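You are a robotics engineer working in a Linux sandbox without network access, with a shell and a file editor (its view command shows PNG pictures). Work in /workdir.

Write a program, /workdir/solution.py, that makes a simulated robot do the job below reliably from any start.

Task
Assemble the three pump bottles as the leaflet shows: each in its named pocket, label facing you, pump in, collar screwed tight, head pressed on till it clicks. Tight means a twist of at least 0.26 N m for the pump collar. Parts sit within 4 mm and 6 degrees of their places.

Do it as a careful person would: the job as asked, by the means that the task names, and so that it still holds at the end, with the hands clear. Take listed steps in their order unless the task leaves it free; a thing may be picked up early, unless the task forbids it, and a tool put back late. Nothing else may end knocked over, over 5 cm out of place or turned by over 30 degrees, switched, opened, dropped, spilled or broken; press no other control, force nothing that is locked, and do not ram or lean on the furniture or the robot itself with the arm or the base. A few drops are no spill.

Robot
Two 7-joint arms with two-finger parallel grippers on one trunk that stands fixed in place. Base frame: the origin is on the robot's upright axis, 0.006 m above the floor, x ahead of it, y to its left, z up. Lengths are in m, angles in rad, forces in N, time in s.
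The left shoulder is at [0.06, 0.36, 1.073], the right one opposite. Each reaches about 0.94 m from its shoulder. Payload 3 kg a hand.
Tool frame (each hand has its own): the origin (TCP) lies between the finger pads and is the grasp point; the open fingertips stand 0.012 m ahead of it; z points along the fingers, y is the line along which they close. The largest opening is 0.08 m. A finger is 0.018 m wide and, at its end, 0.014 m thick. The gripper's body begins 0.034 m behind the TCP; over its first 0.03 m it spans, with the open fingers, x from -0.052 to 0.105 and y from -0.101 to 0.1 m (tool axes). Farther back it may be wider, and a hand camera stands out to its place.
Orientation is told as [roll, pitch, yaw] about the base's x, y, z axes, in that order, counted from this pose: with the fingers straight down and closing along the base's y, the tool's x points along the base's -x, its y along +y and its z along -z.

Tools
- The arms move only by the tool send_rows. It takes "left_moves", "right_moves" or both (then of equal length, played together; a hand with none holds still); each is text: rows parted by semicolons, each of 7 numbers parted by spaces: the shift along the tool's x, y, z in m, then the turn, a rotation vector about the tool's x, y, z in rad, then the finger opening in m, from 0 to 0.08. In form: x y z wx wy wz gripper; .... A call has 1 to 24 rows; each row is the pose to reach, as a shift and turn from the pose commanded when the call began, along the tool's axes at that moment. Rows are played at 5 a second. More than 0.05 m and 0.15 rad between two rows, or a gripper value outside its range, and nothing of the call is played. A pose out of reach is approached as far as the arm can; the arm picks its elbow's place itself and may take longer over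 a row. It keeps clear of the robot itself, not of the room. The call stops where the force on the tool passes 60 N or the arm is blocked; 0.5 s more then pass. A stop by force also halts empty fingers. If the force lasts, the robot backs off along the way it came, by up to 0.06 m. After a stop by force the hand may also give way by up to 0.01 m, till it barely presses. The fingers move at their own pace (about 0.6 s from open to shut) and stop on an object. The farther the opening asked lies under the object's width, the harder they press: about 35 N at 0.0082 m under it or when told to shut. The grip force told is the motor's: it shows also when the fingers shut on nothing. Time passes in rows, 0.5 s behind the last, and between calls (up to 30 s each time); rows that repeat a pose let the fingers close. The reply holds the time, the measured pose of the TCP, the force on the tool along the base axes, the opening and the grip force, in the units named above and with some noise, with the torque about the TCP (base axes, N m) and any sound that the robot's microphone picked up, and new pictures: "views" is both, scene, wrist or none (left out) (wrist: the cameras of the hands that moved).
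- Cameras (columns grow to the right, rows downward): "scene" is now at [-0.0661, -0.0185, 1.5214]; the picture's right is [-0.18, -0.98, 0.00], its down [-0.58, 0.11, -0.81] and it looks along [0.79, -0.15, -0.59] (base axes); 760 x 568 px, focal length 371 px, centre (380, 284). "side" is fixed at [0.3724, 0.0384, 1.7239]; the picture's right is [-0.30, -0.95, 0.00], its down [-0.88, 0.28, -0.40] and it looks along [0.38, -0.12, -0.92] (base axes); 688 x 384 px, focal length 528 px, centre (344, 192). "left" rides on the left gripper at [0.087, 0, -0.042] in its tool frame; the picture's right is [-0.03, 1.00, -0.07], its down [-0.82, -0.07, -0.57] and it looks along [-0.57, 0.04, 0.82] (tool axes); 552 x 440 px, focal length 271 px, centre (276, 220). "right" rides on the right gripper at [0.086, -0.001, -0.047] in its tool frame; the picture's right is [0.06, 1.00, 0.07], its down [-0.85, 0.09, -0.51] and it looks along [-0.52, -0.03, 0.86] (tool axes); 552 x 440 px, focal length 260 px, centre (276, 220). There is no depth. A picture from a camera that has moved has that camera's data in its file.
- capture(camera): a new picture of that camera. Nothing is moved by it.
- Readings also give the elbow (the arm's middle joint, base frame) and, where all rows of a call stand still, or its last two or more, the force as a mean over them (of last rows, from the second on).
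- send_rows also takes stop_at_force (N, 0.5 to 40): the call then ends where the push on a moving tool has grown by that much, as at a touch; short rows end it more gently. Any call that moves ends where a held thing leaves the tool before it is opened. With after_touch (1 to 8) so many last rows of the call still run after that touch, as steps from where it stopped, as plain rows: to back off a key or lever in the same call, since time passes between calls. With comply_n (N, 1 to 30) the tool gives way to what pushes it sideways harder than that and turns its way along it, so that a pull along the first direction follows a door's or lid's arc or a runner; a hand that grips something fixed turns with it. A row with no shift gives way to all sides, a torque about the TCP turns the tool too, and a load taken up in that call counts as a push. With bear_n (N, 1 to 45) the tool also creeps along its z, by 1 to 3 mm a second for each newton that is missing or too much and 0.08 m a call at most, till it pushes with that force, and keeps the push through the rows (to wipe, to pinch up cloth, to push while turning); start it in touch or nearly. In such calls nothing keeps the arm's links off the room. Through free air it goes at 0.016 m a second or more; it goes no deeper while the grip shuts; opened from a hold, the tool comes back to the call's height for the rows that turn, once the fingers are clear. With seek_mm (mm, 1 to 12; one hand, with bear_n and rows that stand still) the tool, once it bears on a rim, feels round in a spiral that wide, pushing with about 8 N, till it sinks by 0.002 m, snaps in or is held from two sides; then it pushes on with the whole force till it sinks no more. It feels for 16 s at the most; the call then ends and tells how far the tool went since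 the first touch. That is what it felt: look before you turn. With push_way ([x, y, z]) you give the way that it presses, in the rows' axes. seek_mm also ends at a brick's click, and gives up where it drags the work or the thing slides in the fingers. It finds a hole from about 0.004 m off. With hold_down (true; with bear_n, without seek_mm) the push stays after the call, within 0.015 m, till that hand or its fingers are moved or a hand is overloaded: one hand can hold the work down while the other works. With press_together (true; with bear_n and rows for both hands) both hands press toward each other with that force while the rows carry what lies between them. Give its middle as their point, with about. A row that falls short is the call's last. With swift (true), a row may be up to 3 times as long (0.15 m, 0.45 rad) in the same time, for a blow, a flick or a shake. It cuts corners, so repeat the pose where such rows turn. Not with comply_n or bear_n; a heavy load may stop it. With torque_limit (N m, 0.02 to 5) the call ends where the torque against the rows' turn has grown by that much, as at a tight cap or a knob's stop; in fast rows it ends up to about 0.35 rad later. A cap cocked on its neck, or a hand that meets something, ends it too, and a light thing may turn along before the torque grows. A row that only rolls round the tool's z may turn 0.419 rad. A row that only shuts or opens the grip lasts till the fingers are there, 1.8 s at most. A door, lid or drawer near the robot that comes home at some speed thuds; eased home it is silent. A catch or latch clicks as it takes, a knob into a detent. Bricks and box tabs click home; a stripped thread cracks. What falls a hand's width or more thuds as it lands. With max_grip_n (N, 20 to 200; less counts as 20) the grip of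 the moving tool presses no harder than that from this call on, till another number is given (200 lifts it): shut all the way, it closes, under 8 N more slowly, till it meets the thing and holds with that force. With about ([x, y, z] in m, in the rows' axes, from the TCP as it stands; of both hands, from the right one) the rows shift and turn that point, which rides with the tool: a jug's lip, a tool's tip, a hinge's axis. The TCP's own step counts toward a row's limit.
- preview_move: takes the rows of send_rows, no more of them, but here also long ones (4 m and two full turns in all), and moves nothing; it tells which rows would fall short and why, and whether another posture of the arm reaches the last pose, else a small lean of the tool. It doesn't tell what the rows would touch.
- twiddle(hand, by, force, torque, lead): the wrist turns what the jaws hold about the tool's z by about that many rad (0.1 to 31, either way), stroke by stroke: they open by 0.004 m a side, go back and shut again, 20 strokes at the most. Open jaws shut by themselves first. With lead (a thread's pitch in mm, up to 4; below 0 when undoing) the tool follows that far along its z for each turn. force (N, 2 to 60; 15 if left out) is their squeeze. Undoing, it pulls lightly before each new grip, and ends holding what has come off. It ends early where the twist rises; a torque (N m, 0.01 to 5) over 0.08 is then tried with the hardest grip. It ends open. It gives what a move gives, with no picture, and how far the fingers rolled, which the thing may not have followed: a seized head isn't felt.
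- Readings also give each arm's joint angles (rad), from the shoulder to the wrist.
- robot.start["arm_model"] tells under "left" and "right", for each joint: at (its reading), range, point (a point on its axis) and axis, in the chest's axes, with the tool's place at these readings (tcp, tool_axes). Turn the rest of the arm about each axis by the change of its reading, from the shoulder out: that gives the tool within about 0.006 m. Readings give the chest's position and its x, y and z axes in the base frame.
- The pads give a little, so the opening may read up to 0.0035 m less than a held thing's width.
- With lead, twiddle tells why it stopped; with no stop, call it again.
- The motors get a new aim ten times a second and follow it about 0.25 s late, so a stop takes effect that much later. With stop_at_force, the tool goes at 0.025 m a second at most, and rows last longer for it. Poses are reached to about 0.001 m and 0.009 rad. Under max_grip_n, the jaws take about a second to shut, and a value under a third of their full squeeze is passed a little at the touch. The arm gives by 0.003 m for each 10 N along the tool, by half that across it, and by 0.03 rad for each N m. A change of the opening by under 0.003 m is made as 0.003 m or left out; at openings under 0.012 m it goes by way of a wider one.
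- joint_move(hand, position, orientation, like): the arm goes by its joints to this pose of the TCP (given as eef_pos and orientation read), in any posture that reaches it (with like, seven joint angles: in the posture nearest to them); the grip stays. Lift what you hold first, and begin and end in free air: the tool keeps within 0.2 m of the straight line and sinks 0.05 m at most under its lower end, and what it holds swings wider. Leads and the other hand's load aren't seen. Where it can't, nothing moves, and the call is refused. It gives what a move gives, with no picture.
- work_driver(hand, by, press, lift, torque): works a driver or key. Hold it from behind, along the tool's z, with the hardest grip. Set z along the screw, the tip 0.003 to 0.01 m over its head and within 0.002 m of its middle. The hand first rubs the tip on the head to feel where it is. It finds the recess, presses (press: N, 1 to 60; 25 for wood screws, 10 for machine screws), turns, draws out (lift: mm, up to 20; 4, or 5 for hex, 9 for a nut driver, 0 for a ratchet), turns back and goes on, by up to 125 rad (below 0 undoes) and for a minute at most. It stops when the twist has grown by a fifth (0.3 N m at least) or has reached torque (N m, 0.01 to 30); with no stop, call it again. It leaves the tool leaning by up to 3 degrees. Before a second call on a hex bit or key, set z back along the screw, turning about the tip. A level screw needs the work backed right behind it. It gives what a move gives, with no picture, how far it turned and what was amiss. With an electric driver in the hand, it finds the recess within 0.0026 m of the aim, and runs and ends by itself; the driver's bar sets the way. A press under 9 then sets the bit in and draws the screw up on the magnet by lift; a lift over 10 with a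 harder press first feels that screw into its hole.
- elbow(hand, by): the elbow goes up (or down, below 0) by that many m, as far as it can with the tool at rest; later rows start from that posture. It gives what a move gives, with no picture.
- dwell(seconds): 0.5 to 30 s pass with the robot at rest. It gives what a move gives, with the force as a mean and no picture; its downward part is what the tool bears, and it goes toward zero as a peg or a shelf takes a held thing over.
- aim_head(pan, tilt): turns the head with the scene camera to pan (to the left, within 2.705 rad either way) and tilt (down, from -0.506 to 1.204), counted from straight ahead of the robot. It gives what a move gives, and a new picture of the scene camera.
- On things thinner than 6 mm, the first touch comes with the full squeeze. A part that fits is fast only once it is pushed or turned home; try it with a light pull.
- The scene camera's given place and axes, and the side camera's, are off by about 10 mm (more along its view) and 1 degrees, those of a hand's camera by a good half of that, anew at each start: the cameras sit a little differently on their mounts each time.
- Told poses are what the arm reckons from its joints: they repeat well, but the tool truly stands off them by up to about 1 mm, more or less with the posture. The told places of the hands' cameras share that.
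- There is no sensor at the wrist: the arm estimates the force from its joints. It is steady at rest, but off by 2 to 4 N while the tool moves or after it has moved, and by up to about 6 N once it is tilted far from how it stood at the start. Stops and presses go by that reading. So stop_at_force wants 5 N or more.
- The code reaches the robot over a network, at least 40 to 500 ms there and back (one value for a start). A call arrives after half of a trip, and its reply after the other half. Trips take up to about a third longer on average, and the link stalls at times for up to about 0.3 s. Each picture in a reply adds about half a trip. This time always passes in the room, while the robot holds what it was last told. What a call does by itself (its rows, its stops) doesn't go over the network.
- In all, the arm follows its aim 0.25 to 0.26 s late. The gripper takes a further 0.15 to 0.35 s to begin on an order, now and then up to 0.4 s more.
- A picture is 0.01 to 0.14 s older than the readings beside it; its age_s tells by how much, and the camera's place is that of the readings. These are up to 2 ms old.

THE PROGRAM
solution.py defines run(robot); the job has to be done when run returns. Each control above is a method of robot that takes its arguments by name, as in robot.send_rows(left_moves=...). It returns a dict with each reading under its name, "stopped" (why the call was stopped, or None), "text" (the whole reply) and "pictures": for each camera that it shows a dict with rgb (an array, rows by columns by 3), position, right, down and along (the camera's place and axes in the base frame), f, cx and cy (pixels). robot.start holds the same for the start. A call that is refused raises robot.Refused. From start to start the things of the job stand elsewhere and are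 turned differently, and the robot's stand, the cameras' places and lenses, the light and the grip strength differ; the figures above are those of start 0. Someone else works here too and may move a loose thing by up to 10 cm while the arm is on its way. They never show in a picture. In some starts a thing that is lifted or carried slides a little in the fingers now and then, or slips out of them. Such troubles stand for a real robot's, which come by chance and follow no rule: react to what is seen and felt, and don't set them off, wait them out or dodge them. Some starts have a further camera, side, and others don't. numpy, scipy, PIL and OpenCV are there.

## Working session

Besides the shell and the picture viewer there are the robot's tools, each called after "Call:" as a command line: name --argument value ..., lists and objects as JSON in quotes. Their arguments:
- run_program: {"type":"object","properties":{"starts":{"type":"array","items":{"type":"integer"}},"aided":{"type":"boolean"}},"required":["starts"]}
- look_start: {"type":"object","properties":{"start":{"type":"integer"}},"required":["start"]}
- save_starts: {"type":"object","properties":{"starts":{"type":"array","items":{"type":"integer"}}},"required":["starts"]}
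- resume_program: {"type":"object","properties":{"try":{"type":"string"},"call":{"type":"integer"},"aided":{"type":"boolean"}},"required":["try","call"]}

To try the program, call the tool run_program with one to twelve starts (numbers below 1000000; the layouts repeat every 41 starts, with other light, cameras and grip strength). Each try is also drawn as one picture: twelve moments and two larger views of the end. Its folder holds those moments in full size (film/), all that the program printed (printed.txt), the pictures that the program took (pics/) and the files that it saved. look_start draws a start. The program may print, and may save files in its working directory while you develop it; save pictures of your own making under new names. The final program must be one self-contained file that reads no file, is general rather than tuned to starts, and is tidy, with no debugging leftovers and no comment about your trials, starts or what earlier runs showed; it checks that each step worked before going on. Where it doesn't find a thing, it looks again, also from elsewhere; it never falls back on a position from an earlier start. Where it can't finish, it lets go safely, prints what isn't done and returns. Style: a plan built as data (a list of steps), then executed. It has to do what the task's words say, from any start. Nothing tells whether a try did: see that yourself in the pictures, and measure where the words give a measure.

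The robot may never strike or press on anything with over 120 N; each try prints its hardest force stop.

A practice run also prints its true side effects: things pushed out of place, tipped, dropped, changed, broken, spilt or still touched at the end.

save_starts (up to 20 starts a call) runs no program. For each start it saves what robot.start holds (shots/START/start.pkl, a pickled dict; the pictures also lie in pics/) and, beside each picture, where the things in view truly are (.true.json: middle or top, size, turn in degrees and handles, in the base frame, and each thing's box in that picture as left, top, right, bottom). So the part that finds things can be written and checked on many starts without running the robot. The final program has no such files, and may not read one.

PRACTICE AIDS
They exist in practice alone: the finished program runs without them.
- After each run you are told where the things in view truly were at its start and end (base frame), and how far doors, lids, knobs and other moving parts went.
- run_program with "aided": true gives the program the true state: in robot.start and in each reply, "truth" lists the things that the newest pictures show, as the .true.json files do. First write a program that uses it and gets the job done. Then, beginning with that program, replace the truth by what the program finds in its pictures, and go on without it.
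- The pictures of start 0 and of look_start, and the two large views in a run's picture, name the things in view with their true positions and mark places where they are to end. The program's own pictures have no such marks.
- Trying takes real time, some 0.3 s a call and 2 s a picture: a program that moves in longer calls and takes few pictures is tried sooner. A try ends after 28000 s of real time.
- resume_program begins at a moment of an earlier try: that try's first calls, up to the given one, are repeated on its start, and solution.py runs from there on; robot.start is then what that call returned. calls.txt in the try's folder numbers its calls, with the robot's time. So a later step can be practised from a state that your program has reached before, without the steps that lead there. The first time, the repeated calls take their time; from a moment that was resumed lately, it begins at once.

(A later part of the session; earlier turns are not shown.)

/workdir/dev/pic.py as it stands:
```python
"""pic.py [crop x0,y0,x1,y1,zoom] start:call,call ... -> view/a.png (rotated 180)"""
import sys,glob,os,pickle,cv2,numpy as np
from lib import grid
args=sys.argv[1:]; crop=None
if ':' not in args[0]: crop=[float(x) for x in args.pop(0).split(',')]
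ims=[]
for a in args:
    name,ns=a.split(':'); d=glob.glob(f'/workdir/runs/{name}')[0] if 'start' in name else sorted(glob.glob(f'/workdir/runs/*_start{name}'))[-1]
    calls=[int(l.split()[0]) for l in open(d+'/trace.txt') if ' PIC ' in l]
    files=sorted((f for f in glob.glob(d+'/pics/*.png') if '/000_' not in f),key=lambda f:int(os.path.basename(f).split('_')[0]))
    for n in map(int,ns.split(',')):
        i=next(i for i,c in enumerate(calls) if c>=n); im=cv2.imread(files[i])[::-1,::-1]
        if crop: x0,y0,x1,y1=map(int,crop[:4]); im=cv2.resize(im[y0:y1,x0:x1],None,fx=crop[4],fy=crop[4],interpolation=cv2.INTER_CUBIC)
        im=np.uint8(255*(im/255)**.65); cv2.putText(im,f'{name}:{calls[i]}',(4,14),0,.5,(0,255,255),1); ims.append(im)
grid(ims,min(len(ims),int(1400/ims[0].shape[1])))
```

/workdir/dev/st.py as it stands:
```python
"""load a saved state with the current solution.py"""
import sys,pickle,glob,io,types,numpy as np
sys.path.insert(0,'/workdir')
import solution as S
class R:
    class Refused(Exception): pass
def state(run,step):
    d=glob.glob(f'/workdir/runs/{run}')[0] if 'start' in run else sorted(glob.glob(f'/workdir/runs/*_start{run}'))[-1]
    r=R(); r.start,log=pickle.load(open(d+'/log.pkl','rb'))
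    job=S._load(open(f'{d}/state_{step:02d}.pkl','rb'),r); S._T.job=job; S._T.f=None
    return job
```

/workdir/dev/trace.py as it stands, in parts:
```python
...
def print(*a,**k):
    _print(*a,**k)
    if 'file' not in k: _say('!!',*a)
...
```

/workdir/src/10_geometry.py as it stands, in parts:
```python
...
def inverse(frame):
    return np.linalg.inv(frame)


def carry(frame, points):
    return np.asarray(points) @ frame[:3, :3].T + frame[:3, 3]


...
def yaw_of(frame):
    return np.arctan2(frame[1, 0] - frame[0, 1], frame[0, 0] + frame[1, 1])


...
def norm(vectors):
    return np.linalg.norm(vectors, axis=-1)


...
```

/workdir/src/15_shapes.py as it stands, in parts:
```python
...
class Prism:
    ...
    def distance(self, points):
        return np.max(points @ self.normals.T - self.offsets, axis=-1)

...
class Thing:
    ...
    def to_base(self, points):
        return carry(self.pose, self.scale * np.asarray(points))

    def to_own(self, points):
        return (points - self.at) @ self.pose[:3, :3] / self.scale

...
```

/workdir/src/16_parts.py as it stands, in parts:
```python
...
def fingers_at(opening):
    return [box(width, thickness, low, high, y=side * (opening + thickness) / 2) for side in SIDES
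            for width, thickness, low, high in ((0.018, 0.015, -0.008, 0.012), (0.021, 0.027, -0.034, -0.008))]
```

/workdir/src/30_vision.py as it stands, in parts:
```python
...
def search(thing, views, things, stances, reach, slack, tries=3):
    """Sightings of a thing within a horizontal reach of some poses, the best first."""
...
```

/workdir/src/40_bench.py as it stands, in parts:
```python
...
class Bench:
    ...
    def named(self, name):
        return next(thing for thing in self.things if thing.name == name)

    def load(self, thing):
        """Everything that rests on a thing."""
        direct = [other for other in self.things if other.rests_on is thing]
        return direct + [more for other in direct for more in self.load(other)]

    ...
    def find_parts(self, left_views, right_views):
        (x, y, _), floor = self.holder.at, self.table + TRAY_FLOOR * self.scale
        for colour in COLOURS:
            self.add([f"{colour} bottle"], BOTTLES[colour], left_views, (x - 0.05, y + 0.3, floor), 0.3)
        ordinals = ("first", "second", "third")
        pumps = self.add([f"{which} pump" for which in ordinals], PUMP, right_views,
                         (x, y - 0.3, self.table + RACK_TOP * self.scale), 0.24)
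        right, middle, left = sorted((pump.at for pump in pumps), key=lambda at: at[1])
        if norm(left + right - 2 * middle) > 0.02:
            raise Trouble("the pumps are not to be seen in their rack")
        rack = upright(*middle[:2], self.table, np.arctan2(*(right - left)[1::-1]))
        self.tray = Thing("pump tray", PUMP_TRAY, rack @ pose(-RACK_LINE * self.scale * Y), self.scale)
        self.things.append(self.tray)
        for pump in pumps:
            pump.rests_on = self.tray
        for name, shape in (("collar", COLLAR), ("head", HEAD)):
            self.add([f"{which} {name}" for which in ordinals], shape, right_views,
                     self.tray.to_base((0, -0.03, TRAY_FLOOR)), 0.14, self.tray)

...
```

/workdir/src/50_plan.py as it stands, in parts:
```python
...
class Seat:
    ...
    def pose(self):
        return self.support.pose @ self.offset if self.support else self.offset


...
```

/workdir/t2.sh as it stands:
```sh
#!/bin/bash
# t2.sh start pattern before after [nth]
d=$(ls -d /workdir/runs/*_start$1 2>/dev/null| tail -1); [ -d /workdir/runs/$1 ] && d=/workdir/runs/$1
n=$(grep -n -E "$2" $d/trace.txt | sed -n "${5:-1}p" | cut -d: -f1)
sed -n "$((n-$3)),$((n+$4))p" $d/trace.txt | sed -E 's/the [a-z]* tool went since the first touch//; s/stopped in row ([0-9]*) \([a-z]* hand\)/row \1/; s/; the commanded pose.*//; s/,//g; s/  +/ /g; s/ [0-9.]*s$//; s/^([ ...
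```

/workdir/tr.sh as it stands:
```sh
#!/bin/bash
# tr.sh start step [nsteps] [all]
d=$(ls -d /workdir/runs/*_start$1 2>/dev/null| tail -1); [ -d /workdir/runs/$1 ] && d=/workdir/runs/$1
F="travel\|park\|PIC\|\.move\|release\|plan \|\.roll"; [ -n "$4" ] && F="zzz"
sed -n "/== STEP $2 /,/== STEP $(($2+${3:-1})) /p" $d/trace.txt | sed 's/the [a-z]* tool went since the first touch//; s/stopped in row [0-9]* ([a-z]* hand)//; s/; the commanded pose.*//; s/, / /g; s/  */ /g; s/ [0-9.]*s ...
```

View /workdir/view/a.png

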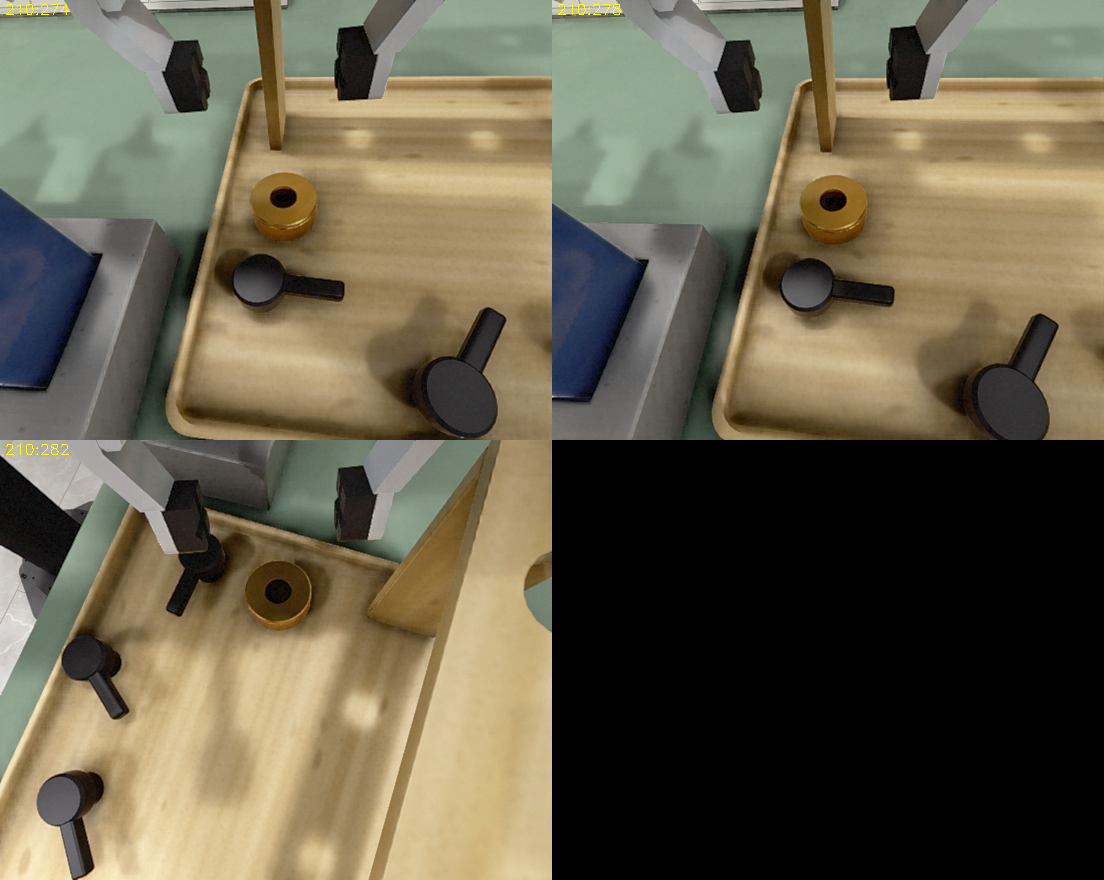

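```bash
cd /workdir && ./t2.sh 211 'met something' 12 30 1; cat > dev/te.py <<'E'
import sys,glob,pickle,numpy as np
from st import *
for d in sorted(glob.glob(f'/workdir/runs/{sys.argv[1]}_start*/state_02.pkl')):
    r=d.split('/')[3]
    try: job=state(r,2)
    except Exception as e: print(r,e); continue
    st,log=pickle.load(open(d.replace('state_02','log'),'rb'))
    T=next(t for n,x in log if n=='capture' for t in x.get('truth',[]) if t['name']=='pump tray')
    t=job.bench.tray; print(r,((t.at-T['centre'])[:2]*1e3).round(1),(np.degrees(S.yaw_of(t.pose))-T['yaw']).round(1),T['size'],round(t.scale,3),round(T['size'][0]/.27,3))
E
cd dev; python te.py '02[347]'
```

```text
== STEP 8 lay the left collar on after call 152
 plan first collar right cost 3.2 lean .3 at [. . .017] way [. . 1.]
 plan second collar right cost 3.6 lean .2 at [. . .017] way [-.5 -.1 .9]
 plan third collar left cost 2.7 lean .1 at [. . .017] way [-.5 .1 .9]
 plan third collar left cost 2.7 lean .1 at [. . .017] way [-.5 .1 .9]
153 r park.move [.4223 -.4192 1.1039] [.002 .002 .0] F [.1 .2 1.8] M -.16 w .0386 0
154 l travel.move [.6407 .0132 .878] [.005 -.094 -.117] F [.3 .3 .1] M .14 w .0445 0
155 PIC left take.approach.picture
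 spot third collar True .61 moved [ . -.4 . ] .0 err [-. -.3 -. ] yaw 0 tilt 0/0
156 l take.move [.6593 .0106 .8008] [.0 -.101 -.115] F [-.2 1.0 .7] M -.02 w .0445 0
157 l reach.feel [.674 .0078 .7759] [.002 -.101 -.115] F [.5 .8 .4] M .03 w .0445 0 TOUCH
158 l reach.feel [.6742 .0075 .7758] [.002 -.101 -.115] F [1.3 -.4 1.1] M .13 w .0445 0 TOUCH
!! Trying to lay the left collar on: the fingers met something on their way to the third collar.
159 l feel [.6742 .0081 .8444] [.0 -.101 -.115] F [.5 .8 -1.3] M .08 w .0445 0
 plan third collar left cost 2.5 lean .1 at [. . .017] way [-.5 .1 .9]
160 l travel.move [.6406 .0131 .8798] [-.004 -.098 -.124] F [1.9 1.3 .7] M .22 w .0445 0
161 PIC left take.approach.picture
 spot third collar True .62 moved [ 4.1 -1.3 . ] .0 err [ .1 -.6 -. ] yaw 0 tilt 0/0
162 l take.move [.6636 .0091 .7999] [.0 -.099 -.115] F [.6 .8 -.3] M .09 w .0445 0
163 l reach.feel [.6777 .0059 .7759] [.002 -.099 -.115] F [.7 .6 1.3] M .08 w .0445 0 TOUCH
164 l reach.feel [.678 .0066 .776] [.004 -.101 -.113] F [1.2 .4 1.8] M .17 w .0445 0 TOUCH
!! Trying to lay the left collar on: the fingers met something on their way to the third collar.
165 l feel [.6419 .0112 .8357] [.002 -.101 -.122] F [1.5 -.1 -1.1] M .13 w .0445 0
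 plan third collar left cost 2.6 lean .2 at [. . .017] way [-.5 .1 .9]
166 l travel.move [.6452 .0111 .8786] [-.004 -.197 -.12] F [.2 -.1 -1.0] M .15 w .0445 0
167 PIC left take.approach.picture
 spot third collar True .62 moved [ 2.9 -.2 . ] .0 err [ 1. -.8 -. ] yaw 0 tilt 0/0
168 l take.move [.666 .008 .7991] [-.003 -.195 -.121] F [.0 .7 1.9] M .03 w .0445 0
169 l reach.feel [.6804 .0066 .7765] [-.001 -.198 -.122] F [1.1 -.6 2.2] M .14 w .0449 0 TOUCH
170 l reach.feel [.6815 .0059 .7767] [.004 -.197 -.121] F [1.2 -.2 .6] M .04 w .0445 0 TOUCH
!! Trying to lay the left collar on: the fingers met something on their way to the third collar.
171 l feel [.6446 .0107 .8351] [.002 -.199 -.121] F [1.1 .3 -.8] M .12 w .0445 0
 plan third collar right cost 2.4 lean .3 at [. . .017] way [-.5 .1 .9]
172 l park.move [.4171 .4205 1.0974] [-.007 -.007 .002] F [.4 -1.1 1.8] M .08 w .0445 0
173 r travel.move [.648 .0094 .878] [-.004 -.297 -.12] F [.7 -.2 1.4] M .02 w .0437 0
174 PIC right take.approach.picture
 spot third collar True .58 moved [ 2.8 -.1 . ] .0 err [ .8 .1 -. ] yaw 0 tilt 0/0
175 r take.move [.6686 .0083 .7989] [-.002 -.299 -.119] F [-.8 -.5 -.6] M .01 w .0437 0
176 r reach.feel [.6837 .0075 .7773] [.007 -.302 -.119] F [-.6 .3 2.2] M .12 w .0437 0 TOUCH
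177 r reach.feel [.6831 .0072 .7771] [.005 -.3 -.111] F [.2 .0 -.7] M -.02 w .0437 0 TOUCH
!! Trying to lay the left collar on: the fingers met something on their way to the third collar.
178 r feel [.6828 .0076 .8467] [-.003 -.302 -.119] F [-.4 .2 .2] M -.01 w .0437 0
 plan third collar right cost 2.3 lean .3 at [. . .017] way [-.5 .1 .9]
023_start200 [ 0.8 -0.6] 0.3 [0.259, 0.221, 0.115] 0.959 0.959
023_start201 [ 1.2 -0.9] -0.1 [0.281, 0.239, 0.125] 1.04 1.041
023_start202 [ 0.  -0.2] -0.5 [0.25, 0.213, 0.111] 0.927 0.926
023_start203 [-0.8 -1. ] 0.3 [0.288, 0.245, 0.128] 1.065 1.067
023_start205 [-0.8  0.1] -0.1 [0.251, 0.213, 0.111] 0.926 0.93
023_start206 [-0.3 -0.9] 0.4 [0.256, 0.218, 0.114] 0.949 0.948
024_start201 [ 1.  -0.6] -0.1 [0.281, 0.239, 0.125] 1.039 1.041
024_start205 [-0.6 -0.2] -0.1 [0.251, 0.213, 0.111] 0.927 0.93
024_start206 [-0.9 -0. ] 0.4 [0.256, 0.218, 0.114] 0.948 0.948
024_start208 [-0.1 -0.8] 0.5 [0.257, 0.219, 0.114] 0.951 0.952
024_start209 [ 4.5 -0.1] -0.1 [0.284, 0.242, 0.126] 1.048 1.052
027_start206 [-0.8 -0.1] 0.4 [0.256, 0.218, 0.114] 0.948 0.948
027_start207 [-0.3 -0.3] -0.0 [0.254, 0.216, 0.113] 0.939 0.941
027_start210 [ 3.4 -1.5] -0.2 [0.278, 0.237, 0.124] 1.03 1.03
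027_start211 [ 0.6 -0.4] -0.3 [0.264, 0.225, 0.117] 0.977 0.978
027_start212 [-0.5  0. ] -0.5 [0.288, 0.245, 0.128] 1.065 1.067
027_start213 [-0.3 -0.8] 0.5 [0.279, 0.237, 0.124] 1.031 1.033
```

```bash
cd /workdir/dev; python pic.py 211:155,161; cat > c1.py <<'E'
from st import *
job=state('211',8); B=job.bench
c=B.named('third collar'); print(B.table,B.scale,B.tray.to_own(c.at),np.degrees(S.yaw_of(B.tray.pose)))
def rep(tool,w):
  for i,pr in enumerate((*S.HAND_BODY,*S.fingers_at(w))):
    best=min(((pr.distance(S.carry(S.inverse(tool),t.to_base(t.shape.points))),t) for t in B.things),key=lambda x:x[0].min())
    k=best[0].argmin(); p=best[1].to_base(best[1].shape.points)[k]
    if best[0].min()<.015: print('  ',i,best[1].name,(best[0].min()*1e3).round(1),S.carry(S.inverse(tool),p),best[1].shape.points[k])
P=lambda p,o:S.pose(p,S.Rotation.from_euler('xyz',o).as_rotvec())@S.FINGERS_DOWN
rep(P([.674,.0078,.7759],[.002,-.101,-.115]),.0445)
job=state('210',12); B=job.bench; print(B.table,B.scale)
rep(P([.7556,-.204,.821],[-.007,-.042,.068]),.0465)
E
python c1.py
```

```text
0.7478 0.9773753425090396 [-0.0941  0.0003  0.005 ] -68.34333273392566
   0 pump tray 14.7 [-0.0362  0.0351 -0.0193] [-0.11    0.045   0.0522]
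   1 pump tray 7.7 [-0.0397  0.0352 -0.0547] [-0.11    0.045   0.0886]
   2 pump tray 1.3 [-0.0513  0.0183 -0.0785] [-0.0904  0.045   0.114 ]
   5 pump tray 14.9 [-0.0446  0.0318 -0.0851] [-0.1061  0.045   0.12  ]
   7 third head 2.4 [ 0.0114 -0.0256  0.0035] [ 0.004  -0.038   0.0189]
   8 third head 8.6 [ 0.0167 -0.0237  0.0006] [ 0.004  -0.032   0.0214]
   9 pump tray -0.3 [0.0084 0.0351 0.0117] [-0.13    0.0079  0.016 ]
   10 third collar 13.4 [0.0123 0.0104 0.0054] [-0.0119  0.0135  0.017 ]
0.7446 1.0297607962400257
   2 pump tray -0.5 [-0.0515 -0.0118 -0.045 ] [-0.0904  0.045   0.12  ]
```

View /workdir/view/a.png

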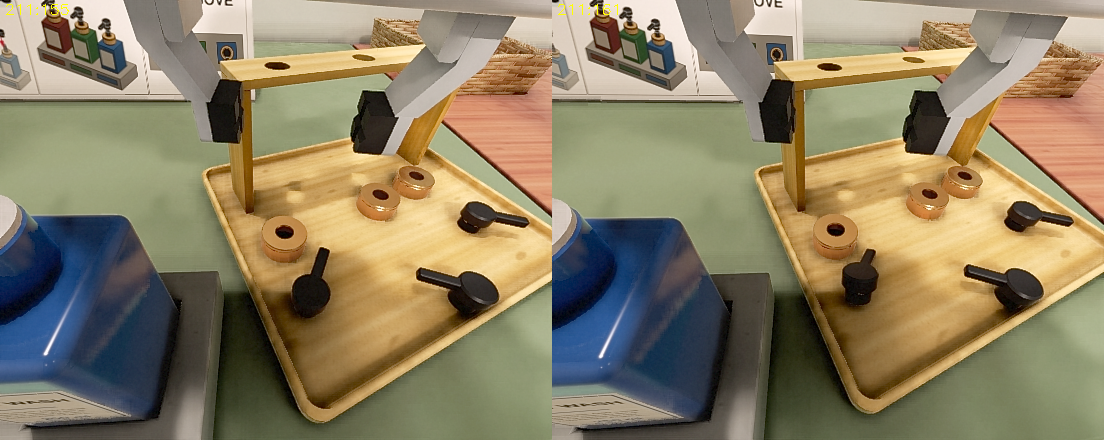

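```bash
cd /workdir; ./tr.sh 212 14 7 | grep -E "STEP|spot|axis|inhand|final|!!|shove|grip" | cut -c1-170
```

```text
== STEP 14 put the left head on after call 464
467 spot first head True 0.75 moved [ 0.8 -0.2 -0. ] 0.2 err [-0.2 0.2 0.3] yaw 0 tilt 0/0
470 784.7 l bring.take.grip [0.6755 -0.0974 0.7573] [0.001 0.0 -1.016] F [-0.3 0.5 -0.8] M -0.05 w 0.0255 34
473 inhand first head 0.54 [-0. -0.2 -0.7] [-0. 0. 0.] err [0.2 0.7 0.9] yaw 0 tilt 0/0
473 spot holder True 0.68 moved [-1.1 0.6 0. ] -0.5 err [-1.7 0.9 0.5] yaw -1 tilt 0/0
473 spot brown bottle True 0.72 moved [0.8 0.8 0. ] 0.0 err [ 0.1 1.6 -0.3] yaw -1 tilt 0/0
479 804.8 l put.shove.feel [0.6222 0.242 0.911] [-0.016 -0.019 0.605] F [-1.3 -3.5 3.1] M 0.02 w 0.0258 34 heard: snap TOUCH
482 spot holder True 0.59 moved [0.4 0.7 0. ] -0.7 err [-1.3 1.6 0.5] yaw -1 tilt 0/0
 axis first head 0.65 [-0.1 0.1 1.1] -3.3 err [0.1 0.1 0.7] yaw -1 tilt 0/1
== STEP 15 press the left head home after call 483
487 817.6 l press_head.shove.feel [0.6229 0.2414 0.9297] [0.0 -0.003 0.103] F [-0.8 0.8 4.1] M -0.1 w 0.0 25 TOUCH
489 spot holder True 0.66 moved [ 0.7 -1.1 0. ] 0.2 err [-0.6 0.5 0.5] yaw -1 tilt 0/0
 axis first head 0.68 [0. 0.2 0.7] -4.5 err [0.6 0.3 0.3] yaw -2 tilt 0/0
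== STEP 16 put the middle head on after call 489
492 spot second head True 0.81 moved [0. 0. 0.] 0.8 err [-0.5 0.6 0.3] yaw 1 tilt 0/0
495 835.4 r bring.take.grip [0.66 -0.2171 0.7566] [0.002 0.002 2.311] F [0.9 -1.4 1.3] M 0.02 w 0.0255 34
498 inhand second head 0.59 [ 0. -0.2 5. ] [-0. -0. -0.] err [ 0.3 -0.8 1.2] yaw 4 tilt 0/6
498 spot holder True 0.72 moved [-0.2 -0.2 0. ] 0.9 err [-0.9 0.3 0.5] yaw -0 tilt 0/0
498 spot green bottle True 0.68 moved [ 0.4 -0.3 0. ] 0.0 err [-0.5 -0. -0.3] yaw 1 tilt 0/0
504 856.2 r put.shove.feel [0.6308 0.1508 0.9117] [0.007 -0.005 0.62] F [1.8 2.1 2.9] M -0.06 w 0.0258 34 heard: snap TOUCH
507 spot holder True 0.72 moved [ 0.3 -0. 0. ] 0.1 err [-0.5 0.3 0.5] yaw -0 tilt 0/0
 axis second head 0.62 [ 0.1 -0.1 0.4] 0.9 err [ 0.1 -0.7 1. ] yaw 6 tilt 0/7
== STEP 17 press the middle head home after call 508
512 870.8 r press_head.shove.feel [0.632 0.151 0.9298] [0.0 -0.003 0.119] F [2.5 0.7 2.2] M 0.08 w 0.0 27 TOUCH
514 spot holder True 0.71 moved [-0.2 0.4 0. ] -0.1 err [-0.7 0.7 0.5] yaw -0 tilt 0/0
 axis second head 0.70 [ 0. -0.1 0.2] -4.0 err [-0.3 -0.1 -0.1] yaw 1 tilt 0/0
== STEP 18 put the right head on after call 514
516 spot third head True 0.82 moved [-0.2 -0.1 0. ] 0.0 err [-0.5 -0.2 0.3] yaw 0 tilt 0/0
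519 883.6 r bring.take.grip [0.6571 -0.1645 0.7609] [0.0 0.002 1.035] F [-0.8 0.6 1.0] M -0.18 w 0.0255 34
522 inhand third head 0.22 [0. 0. 0.] [ 0. 0. -0.] err [0.5 0.4 0.6] yaw 1 tilt 1/0
522 spot holder True 0.73 moved [ 1. -0.2 0. ] -0.1 err [0.3 0.5 0.5] yaw -0 tilt 0/0
522 spot blue bottle True 0.66 moved [-0. 0.1 0. ] 0.0 err [-0.3 -0.3 -0.3] yaw -0 tilt 0/0
529 905.5 r put.shove.feel [0.6437 0.0627 0.9164] [-0.01 0.023 -3.026] F [0.6 -1.1 4.7] M -0.04 w 0.0255 34 heard: snap TOUCH
532 spot holder True 0.71 moved [ 0. -0. 0.] 0.1 err [0.3 0.5 0.5] yaw -0 tilt 0/0
 axis third head 0.28 [-0. 0.1 1. ] 0.2 err [-0.6 -0.9 0.6] yaw 2 tilt 0/0
536 spot holder True 0.71 moved [-0.1 0.1 0. ] 0.0 err [0.2 0.6 0.5] yaw -0 tilt 0/0
 axis third head 0.24 [-0. 0.1 0.9] 1.0 err [-0.6 -1. 0.5] yaw 3 tilt 0/0
540 spot holder True 0.70 moved [ 0. -0.1 0. ] -0.1 err [0.3 0.5 0.5] yaw -0 tilt 0/0
 axis third head 0.20 [0. 0. 6.5] 1.6 err [-0.6 -1.3 6.1] yaw 3 tilt 0/0
!! Trying to put the right head on: the third head does not sit in its place.
545 spot holder True 0.66 moved [-0.6 0.2 0. ] 0.4 err [-0.4 0.7 0.5] yaw 0 tilt 0/0
 axis third head 0.66 [ 0.1 0. -0.1] -1.8 err [-0.6 -0.3 -0.5] yaw 0 tilt 0/0
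== STEP 19 press the right head home after call 545
549 939.7 r press_head.shove.feel [0.6433 0.0637 0.9297] [0.004 -0.011 0.129] F [0.5 1.2 3.1] M 0.15 w 0.0 27 TOUCH
551 spot holder True 0.72 moved [0. 0.2 0. ] -0.2 err [-0.4 0.9 0.5] yaw 0 tilt 0/0
 axis third head 0.70 [0. 0.1 0.5] -1.9 err [-1. 0. 0.1] yaw 0 tilt 0/0
== STEP 20 check the finished set after call 551
556 spot holder True 0.68 moved [ 0.7 -0.5 0. ] 0.1 err [0.4 0.5 0.5] yaw 0 tilt 0/0
 final brown bottle 0.62 [ 1.1 0.8 -0.8] 0.2 err [ 0.5 1. -1.1] yaw 0 tilt 0/0
 final green bottle 0.58 [ 1.2 -0.2 -0.8] -1.4 err [ 1.6 0.2 -1.1] yaw -0 tilt 0/0
 final blue bottle 0.67 [ 0.9 -0.1 0.1] -0.5 err [ 0.2 -0.4 -0.2] yaw -0 tilt 0/0
 final first pump 0.61 [ 0.8 1.2 -0.9] 151.7 err [ 0.2 0.4 -0.8] yaw 0 tilt 0/0
 final second collar 0.68 [ 1.1 0.9 -0.3] 2.6 err [ 0.4 1.1 -0.9] yaw 0 tilt 0/0
 final first head 0.56 [1.1 1.3 0.3] 0.6 err [ 1. -0.3 -0.1] yaw 5 tilt 0/0
 final second pump 0.70 [-0.1 -0.4 -1. ] 107.7 err [ 0.2 0.1 -0.9] yaw 0 tilt 0/0
 final first collar 0.72 [ 0.2 -0.5 -0. ] 1.4 err [ 0.6 -0. -0.6] yaw 0 tilt 0/0
 final second head 0.65 [ 0.4 -0.4 -0. ] -4.9 err [ 1.2 -0.5 -0.4] yaw 0 tilt 0/0
 final third pump 0.68 [ 0.2 0.3 -0.5] 78.2 err [ 0.6 -0. -0.4] yaw 0 tilt 0/0
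 final third collar 0.68 [ 0.7 -0.2 -0.1] 9.6 err [ 0.1 -0.4 -0.7] yaw 0 tilt 0/0
 final third head 0.61 [0.5 0.1 0.1] -2.4 err [ 0.4 -0.3 -0.3] yaw -0 tilt 0/0
!! The three bottles are assembled.
!! clock 957.0 calls 558 cpu 60
```

```bash
cd /workdir; cat > dev/mover.py <<'E'
import sys,glob,pickle,numpy as np,re
np.set_printoptions(precision=3,suppress=True,linewidth=200)
for d in sorted(glob.glob(f'/workdir/runs/{sys.argv[1]}_start*/log.pkl')):
    st,log=pickle.load(open(d,'rb')); log=[x for x in log if not isinstance(x[1],str)]
    tr=open(d.replace('log.pkl','trace.txt')).read().split('\n')
    known=[]; out=[]
    for n,(name,r) in enumerate(log,1):
        if name!='capture': continue
        for t in r.get('truth') or []:
            if t['name'] in('pump collar','pump head') and t['centre'][2]<.79:
                c=np.array(t['centre'])
                if not any(k[0]==t['name'] and np.linalg.norm(k[1]-c)<.008 for k in known):
                    known.append((t['name'],c))
                    if n>30:
                        i=next(i for i,l in enumerate(tr) if l.startswith(f'{n} PIC'))
                        print(d.split('/')[3],n,t['name'],c,t['tilt'],'|',tr[i][4:50],'|',tr[i+1][:40])
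E
python dev/mover.py '02[1-7]'
```

```text
021_start101 412 pump head [0.659 0.288 0.756] 180 | PIC left bring.put.picture |    spot first head False 0.17 moved [0. 
022_start105 106 pump collar [0.492 0.137 0.559] 109 | PIC right bring.look.picture | 107 240.9 r look.travel.move [0.5969, 0.
022_start105 108 pump collar [0.346 0.15  0.031] 90 | PIC right bring.look.picture |    spot second collar False 0.01 moved [
023_start200 285 pump collar [ 0.781 -0.208  0.758] 0 | PIC right take.approach.picture |    spot first collar False 0.08 moved [0
023_start206 453 pump head [0.75  0.061 0.741] 75 | PIC right put.let_go.picture |    spot holder True 0.56 moved [-0.1  0.
024_start205 484 pump head [ 0.648 -0.285  0.748] 0 | PIC right take.approach.picture |    spot second head False 0.00 moved [0.
024_start209 246 pump collar [ 0.78  -0.104  0.747] 0 | PIC right take.approach.picture |    spot third collar False 0.00 moved [0
026_start209 137 pump collar [ 0.722 -0.121  0.747] 0 | PIC right mount.rake.picture |    spot third collar True 0.76 moved [5.
027_start211 161 pump head [ 0.644 -0.01   0.761] 26 | PIC left take.approach.picture |    spot third collar True 0.62 moved [ 4
027_start211 174 pump collar [0.686 0.006 0.761] 0 | PIC right take.approach.picture |    spot third collar True 0.58 moved [ 2
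027_start211 174 pump collar [ 0.728 -0.086  0.761] 0 | PIC right take.approach.picture |    spot third collar True 0.58 moved [ 2
027_start211 174 pump head [ 0.636 -0.105  0.763] 0 | PIC right take.approach.picture |    spot third collar True 0.58 moved [ 2
027_start211 180 pump head [ 0.652 -0.01   0.761] 26 | PIC right take.approach.picture |    spot third collar True 0.58 moved [2.
027_start211 180 pump collar [ 0.758 -0.133  0.761] 0 | PIC right take.approach.picture |    spot third collar True 0.58 moved [2.
027_start211 180 pump head [ 0.699 -0.176  0.763] 0 | PIC right take.approach.picture |    spot third collar True 0.58 moved [2.
```

```bash
cd /workdir; cat > dev/hy.py <<'E'
import sys,glob,pickle,numpy as np,re
for d in sorted(glob.glob(f'/workdir/runs/{sys.argv[1]}_start*/log.pkl')):
    st,log=pickle.load(open(d,'rb')); log=[x for x in log if not isinstance(x[1],str)]
    tr=open(d.replace('log.pkl','trace.txt')).read().split('\n'); o=[]
    for i,l in enumerate(tr):
        if 'PIC' in l and 'press_head' in l:
            n=int(l.split()[0]); r=log[n-1][1]; T=r.get('truth'); a=next((x for x in tr[i+1:i+4] if 'axis' in x),None)
            if not T or not a: continue
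            est=float(re.search(r'\] (\S+) err',a).group(1)); p=np.array(log[n-2][1][l.split()[2]+'_eef_pos'])
            near=lambda k:min((t for t in T if t['name'].endswith(k)),key=lambda t:np.linalg.norm(t['centre']-p))
            h,b,H=near('head'),near('bottle'),near('holder')
            o.append('est %5.1f true %3d (b %2d)'%(est,h['yaw']-H['yaw'],b['yaw']-H['yaw']))
    if o: print(d.split('/')[3],' | '.join(o))
E
python dev/hy.py '02[2-7]'; cat src/30_vision.py; cd dev; python pic.py 212:489,514,522,532,498,551
```

```text
024_start208 est  -0.1 true   1 (b -1) | est  -1.5 true  -1 (b  0) | est  -2.3 true  -1 (b  0)
026_start209 est  -0.9 true   0 (b  0) | est  -0.4 true  -1 (b  0) | est  -0.5 true   0 (b  0)
027_start206 est   0.3 true  -1 (b  0) | est  -0.1 true   0 (b -1) | est   1.2 true   1 (b -1)
027_start210 est   0.6 true   1 (b  0) | est   0.5 true   0 (b  0) | est   0.2 true   1 (b  0)
027_start212 est  -4.5 true  -4 (b  0) | est  -4.0 true  -5 (b -1) | est  -1.9 true  -2 (b  0)
027_start213 est   1.4 true   1 (b  0) | est  -0.9 true  -1 (b  0) | est   0.1 true   1 (b  0)

# ---------------------------------------------------------------- pictures

TABLE_GREEN = np.float32([108, 126, 100])


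def ramp(values, none, full):
    return np.clip((values - none) / (full - none), 0, 1)


def tints(colours):
    """How much redder and how much bluer than green the colours are, and how light."""
    red, green, blue = np.moveaxis(np.log((np.maximum(colours, 0) + 8) / 108), -1, 0)
    return red - green, blue - green, np.maximum(np.maximum(red, green), blue)


def paints_of(colours):
    """How much the colours look like each of the paints; a difference of 1 is a clear one."""
    red, blue, light = tints(colours)
    lit, brown = ramp(light, -1.0, -0.25), ramp(red + 0.25 * blue, 0.25, 0.5)
    likeness = {"plain": 0 * lit, "black": -light / 0.7, "brown": brown,
                "pale": lit * ramp(red, -0.15, -0.03) * ramp(np.hypot(red, blue), 0.55, 0.25),
                "wood": lit * ramp(red, 0.0, 0.12) * ramp(red - blue, 0.25, 0.5),
                "brass": (1 - brown) * ramp(red, -0.15, 0.0) * ramp(blue, -0.35, -1.0),
                "green": ramp(red, -0.2, -0.42) * ramp(blue, 0.0, -0.15),
                "blue": ramp(red, 0.05, -0.2) * ramp(blue, 0.0, 0.3)}
    return np.stack([likeness[paint] for paint in PAINTS], axis=-1)


def table_colour(image):
    """The colour of the table, which is the greenest large thing in an overview."""
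    red, _, light = tints(image)
    lit = light > np.percentile(light, 30)
    return np.median(image[lit & (red < np.percentile(red[lit], 20))], axis=0)


def edge_directions(image):
    """At each pixel, the direction across the edge as a doubled angle; its length tells how clear it is."""
    across, down = (cv2.Sobel(np.sqrt(image + 10), -1, *order) for order in ((1, 0), (0, 1)))
    cosine, sine, energy = (cv2.GaussianBlur(product.sum(axis=2), (0, 0), 0.8)
                            for product in (across ** 2 - down ** 2, 2 * across * down, across ** 2 + down ** 2))
    return (cosine + 1j * sine) / (energy + np.percentile(energy, 40) + 1e-3)


class View:
    """A picture of a hand camera, and where it was taken."""

    def __init__(self, arm, picture):
        self.arm = arm
        self.tool = camera_pose(picture) @ inverse(arm.told_mount)
        self.focal, self.middle = picture["f"], np.array([picture["cx"], picture["cy"]]) - 0.5
        self.image = cv2.GaussianBlur(np.float32(picture["rgb"]), (0, 0), 0.7)
        if arm.balance is None:
            arm.balance = TABLE_GREEN / table_colour(self.image)
        self.image *= arm.balance
        self.clear = np.pad(np.ones(self.image.shape[:2], np.uint8)[3:-3, 3:-3], 3)
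        for prism in fingers_at(round(arm.width, 3)):
            pixels = self.project(carry(self.tool, prism.centre + 1.12 * (prism.edges["point"] - prism.centre)))
            cv2.fillConvexPoly(self.clear, cv2.convexHull(np.int32(pixels)), 0)
        self.paints = np.where(self.clear[..., None], paints_of(self.image), np.nan).astype(np.float32)
        self.directions = edge_directions(self.image)

    @property
    def camera(self):
        return self.tool @ self.arm.mount

    @property
    def eye(self):
        return self.camera[:3, 3]

    def project(self, points):
        local = carry(inverse(self.camera), points)
        return self.focal * local[..., :2] / np.maximum(local[..., 2:], 1e-3) + self.middle

    def cells(self, pixels):
        """Row and column of pixels; those outside the picture fall on its masked border."""
        return tuple(np.clip(pixels[..., 1 - axis] + 0.5, 0, size - 1).astype(int)
                     for axis, size in enumerate(self.clear.shape))

    def colours(self, points):
        return self.image[self.cells(self.project(points))]

    def sees(self, points, things):
        seen, eye = self.clear[self.cells(self.project(points))] > 0, self.eye
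        for thing in things:
            if seen.any():
                seen[seen] = ~thing.hides(eye, points[seen])
        return seen

    def edges(self, thing, things):
        """The part of a thing's outline that is in view."""
        edges = thing.outline(self.eye)
        return edges[self.sees(edges["point"], [other for other in things if other.name != thing.name])]

    def across(self, points, directions):
        """Pixels of points on edges, and the picture's directions across the edges."""
        pixels = self.project(points)
        return pixels, unit(self.project(points + 1e-4 * directions) - pixels)[..., ::-1] * (1, -1)

    def nearest_steps(self, pixels, normals, spread):
        """How far along each normal the likeliest step of colour lies, and how clear it is."""
        offsets = np.arange(-np.ceil(2.5 * spread) - 1.5, np.ceil(2.5 * spread) + 1.6, 0.5)
        profiles = cv2.remap(self.image, np.float32(pixels[:, None] + offsets[:, None] * normals[:, None]), None,
                             cv2.INTER_CUBIC, borderMode=cv2.BORDER_REPLICATE)
        slopes = norm(profiles[:, 2:] - profiles[:, :-2]) / np.sqrt(4 * profiles.mean(axis=(1, 2)) + 40)[:, None]
        before, peak, after = slopes[:, :-2], slopes[:, 1:-1], slopes[:, 2:]
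        places = offsets[2:-2] + 0.25 * (after - before) / np.maximum(2 * peak - before - after, 1e-6)
        merit = np.where((peak >= before) & (peak > after), peak * np.exp(-0.5 * (offsets[2:-2] / spread) ** 2), 0)
        best = np.arange(len(pixels)), merit.argmax(axis=1)
        return np.where(merit[best] > 0, places[best], 0), merit[best] ** 2 / (merit[best] ** 2 + 1)

    def contrasts(self, edges, shifts=np.zeros(3), narrow=1.0):
        """For shifted edges, how much more of their paint lies just inside them than just outside."""
        outward = narrow * edges["margin"][:, None] * unit(np.cross(edges["direction"], self.eye - edges["point"]))
        inner, outer = (self.paints[(*self.cells(self.project(edges["point"] + side * outward + shifts[..., None, :])),
                                     edges["paint"])] for side in SIDES)
        return np.clip(np.nan_to_num(inner - outer), -1, 1)


def fit(moving, views, things, slack, shared=(0, 0), mounts=(0, 0), spreads=(4, 3, 2, 1.5, 1, 1), guides=None):
    """Move things till their outlines lie on the pictures' edges, or on those of their guides.

    The columns of slack are the shifts and turns by which each may be off; shared tells the same for
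    their common height and scale, and mounts for the cameras' shift and turn on the hands.
    """
    arms = list(dict.fromkeys(view.arm for view in views))
    slacks = linalg.block_diag(*shared, *[slack] * len(moving), *np.tile(np.repeat(mounts, 3), len(arms)))
    gone = np.linalg.pinv(slacks) @ np.concatenate([np.zeros(2 + 6 * len(moving)), *(arm.mount_error for arm in arms)])
    outlines, first_cameras = {}, {view: view.camera for view in views}
    for count, spread in enumerate(spreads):
        matrix, pull = np.eye(len(slacks)), -gone
        for thing, view in guides or itertools.product(moving, views):
            if count % 3 == 0:
                edges = view.edges(thing, things)
                outlines[thing, view] = thing.to_own(edges["point"]), edges["direction"]
            own_points, directions = outlines[thing, view]
            if len(own_points) < 6:
                continue
            points, camera = thing.to_base(own_points), view.camera
            pixels, normals = view.across(points, directions)
            if guides:
                aims = carry(camera @ inverse(first_cameras[view]), guides[thing, view].to_base(own_points))
                misses, weights = dot(view.project(aims) - pixels, normals), 1
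            else:
                misses, weights = view.nearest_steps(pixels, normals, spread)
            local, levers = carry(inverse(camera), points), points - thing.at
            seen_rate = np.column_stack([view.focal * normals, dot(view.middle - pixels, normals)]) / local[:, 2:]
            rate = seen_rate @ camera[:3, :3].T
            first, mount = 2 + 6 * moving.index(thing), 2 + 6 * (len(moving) + arms.index(view.arm))
            columns = np.r_[0:2, first:first + 6, mount:mount + 6]
            rates = np.column_stack([rate[:, 2], dot(rate, levers), rate, np.cross(levers, rate),
                                     -seen_rate, -np.cross(local, seen_rate)]) @ slacks[np.ix_(columns, columns)]
            weights = weights / (0.25 * spread ** 2 + misses ** 2)
            matrix[np.ix_(columns, columns)] += (rates.T * weights) @ rates
            pull[columns] += (rates.T * weights) @ misses
        step = np.linalg.solve(matrix, pull)
        gone, change = gone + step, slacks @ step
        twists = change[2:].reshape(-1, 6)
        for thing, twist in zip(moving, twists):
            thing.pose = pose(thing.at + twist[:3] + change[0] * Z, twist[3:]) @ shifted(thing.pose, -thing.at)
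            thing.scale *= 1 + change[1]
        for arm, twist in zip(arms, twists[len(moving):]):
            arm.mount_error = arm.mount_error + twist


def agreement(thing, views, things, by_paint=0.25):
    """How well the pictures show a thing at its pose, from 0 to 1, by its edges and by its paints."""
    matches, contrasts = [], []
    for view in views:
        edges = view.edges(thing, things)
        pixels, normals = view.across(edges["point"], edges["direction"])
        matches.extend((view.directions[view.cells(pixels)] * (normals @ (1, -1j)) ** 2).real)
        contrasts.extend(view.contrasts(edges[edges["paint"] > 0], narrow=0.6))
    match, contrast = (max(sum(values), 0) / (len(values) + 5) for values in (matches, contrasts))
    return match ** (1 - by_paint) * contrast ** by_paint


def fitted(thing, frame, views, things, slack):
    """The sighting of a thing that begins with a guess at its pose."""
    seen = replace(thing, pose=frame)
    fit([seen], views, things, slack, spreads=(6, 5, 4, 3, 3, 2, 1.5, 1, 1))
    seen.agreement = agreement(seen, views, things)
    return seen


def best_first(sightings):
    return sorted(sightings, key=lambda seen: -seen.agreement)


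def search(thing, views, things, stances, reach, slack, tries=3):
    """Sightings of a thing within a horizontal reach of some poses, the best first."""
    count = int(np.ceil(reach / thing.shape.grain))
    steps = thing.shape.grain * np.arange(-count, count + 1)
    shifts = steps[:, None, None] * X + steps[:, None] * Y
    strips = np.array_split(np.arange(len(steps)), int(np.ceil(reach / 0.08)))
    scores = np.zeros((len(stances), len(steps), len(steps)))
    for (index, stance), view, rows, columns in itertools.product(enumerate(stances), views, strips, strips):
        tile = np.ix_(rows, columns)
        middle = shifts[tile].mean(axis=(0, 1))
        edges = replace(thing, pose=shifted(stance, middle)).outline(view.eye)
        edges = edges[edges["paint"] > 0]
        edges = edges[np.linspace(0, len(edges) - 1, 40).astype(int)]
        scores[index][tile] += view.contrasts(edges, shifts[tile] - middle).mean(axis=-1)
    best = scores.max(axis=0)
    peaks = np.argwhere((best == ndimage.maximum_filter(best, 5)) & (best > 0.25 * best.max()))
    sightings = []
    for peak in sorted(peaks, key=lambda peak: -best[tuple(peak)])[:tries]:
        around = norm(shifts - shifts[tuple(peak)]) < 2 * thing.shape.grain
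        nearby = scores[:, around]
        guesses = [shifted(stances[index], shifts[around][nearby[index].argmax()])
                   for index in np.argsort(-nearby.max(axis=1))[:6]]
        sightings.append(best_first(fitted(thing, guess, views, things, slack) for guess in guesses)[0])
    return best_first(sightings)
```

View /workdir/view/a.png

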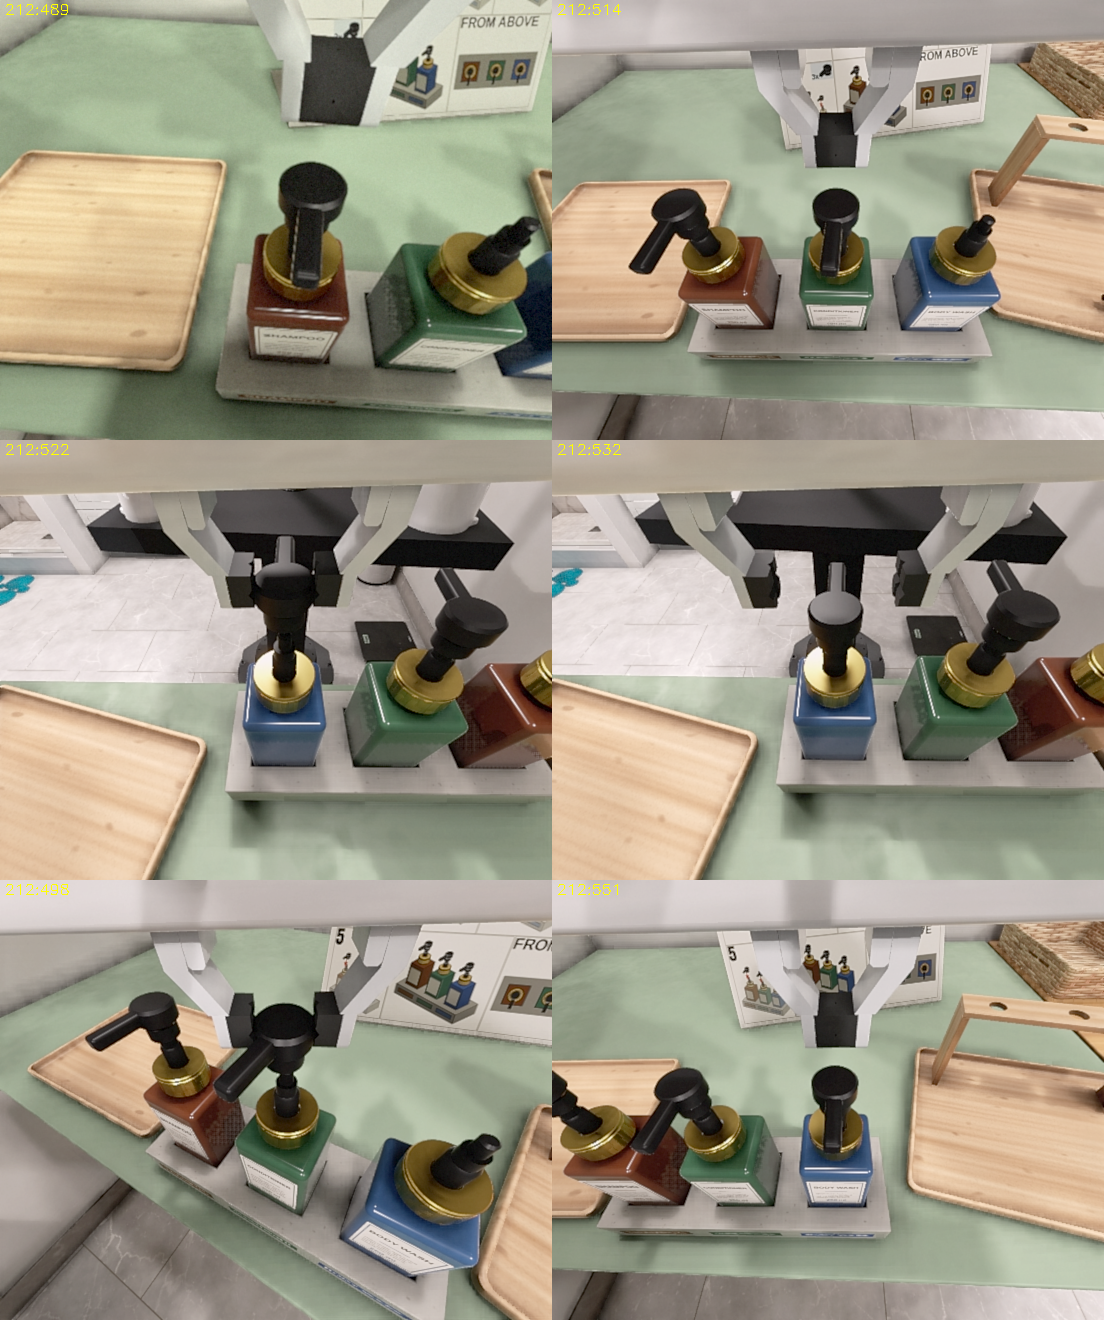

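```bash
cd /workdir; cat src/15_shapes.py | sed -n 60,135p
```

```text
    circle = level(np.arange(24) * np.pi / 12)[:, :2]
    return Prism(1.005 * radius * circle, low, high, paint, creases=paint != "black")


class Shape:
    """Prisms that make up a body; period is the turn after which it looks the same."""

    def __init__(self, *prisms, period=2 * np.pi):
        self.prisms, self.period = prisms, period
        edges = np.concatenate([prism.edges for prism in prisms])
        self.edges = edges[edges["paint"] >= 0]
        points = edges["point"] + edges["rounding"][:, None] * edges["faces"].sum(axis=1)
        self.points = points[np.unique(np.round(points / 0.004), axis=0, return_index=True)[1]]
        self.grain = max(np.percentile(self.edges["margin"], 60), 0.003)

    def yaws(self):
        """Turns close enough to each other for one of them to match any picture."""
        step = 2 * self.grain / norm(self.points[:, :2]).max()
        return np.linspace(0, self.period, int(self.period / min(step, 0.2)) + 1, endpoint=False)


@dataclass(eq=False)
class Thing:
    name: str
    shape: Shape
    pose: np.ndarray = field(default_factory=pose)
    scale: float = 1.0
    rests_on: object = None
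    agreement: float = 0.0
    lost: bool = False
    blank_sides: object = 0.0

    @property
    def kind(self):
        return self.name.split()[-1]

    @property
    def at(self):
        return self.pose[:3, 3]

    def to_base(self, points):
        return carry(self.pose, self.scale * np.asarray(points))

    def to_own(self, points):
        return (points - self.at) @ self.pose[:3, :3] / self.scale

    def joined(self, others):
        """This thing and others as one body."""
        prisms = [prism.moved(pose(self.to_own(other.at), turn_of(inverse(self.pose) @ other.pose)))
                  for other in others for prism in other.shape.prisms]
        return replace(self, shape=Shape(*self.shape.prisms, *prisms)) if others else self

    def hides(self, eye, points):
        eye, points = self.to_own(eye), self.to_own(points)
        rays = unit(points - eye)
        hidden = np.zeros(len(points), bool)
        for prism in self.shape.prisms:
            toward = prism.centre - eye
            near = (rays @ toward) ** 2 > toward @ toward - prism.radius ** 2
            if near.any():
                hidden[near] |= prism.hides(eye, points[near])
        return hidden

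    def outline(self, eye):
        """The edges that face the eye, in the base frame; only those on the silhouette keep their paint."""
        edges = self.shape.edges
        rays = unit(self.to_own(eye) - edges["point"])
        facing = np.sum(dot(edges["faces"], rays[:, None]) > 0, axis=1)
        across = np.cross(edges["direction"], rays)
        shown = ((facing == 1) | ((facing == 2) & edges["sharp"])) & (norm(across) > 0.15)
        edges, across = edges[shown], unit(across[shown])
        outward = np.sign(dot(across, edges["faces"].sum(axis=1)))[:, None]
        edges["point"] = self.to_base(edges["point"] + edges["rounding"][:, None] * outward * across)
        edges["direction"] = outward * edges["direction"] @ self.pose[:3, :3].T
        edges["paint"] *= facing[shown] == 1
        return edges[~self.hides(eye, edges["point"])]
```

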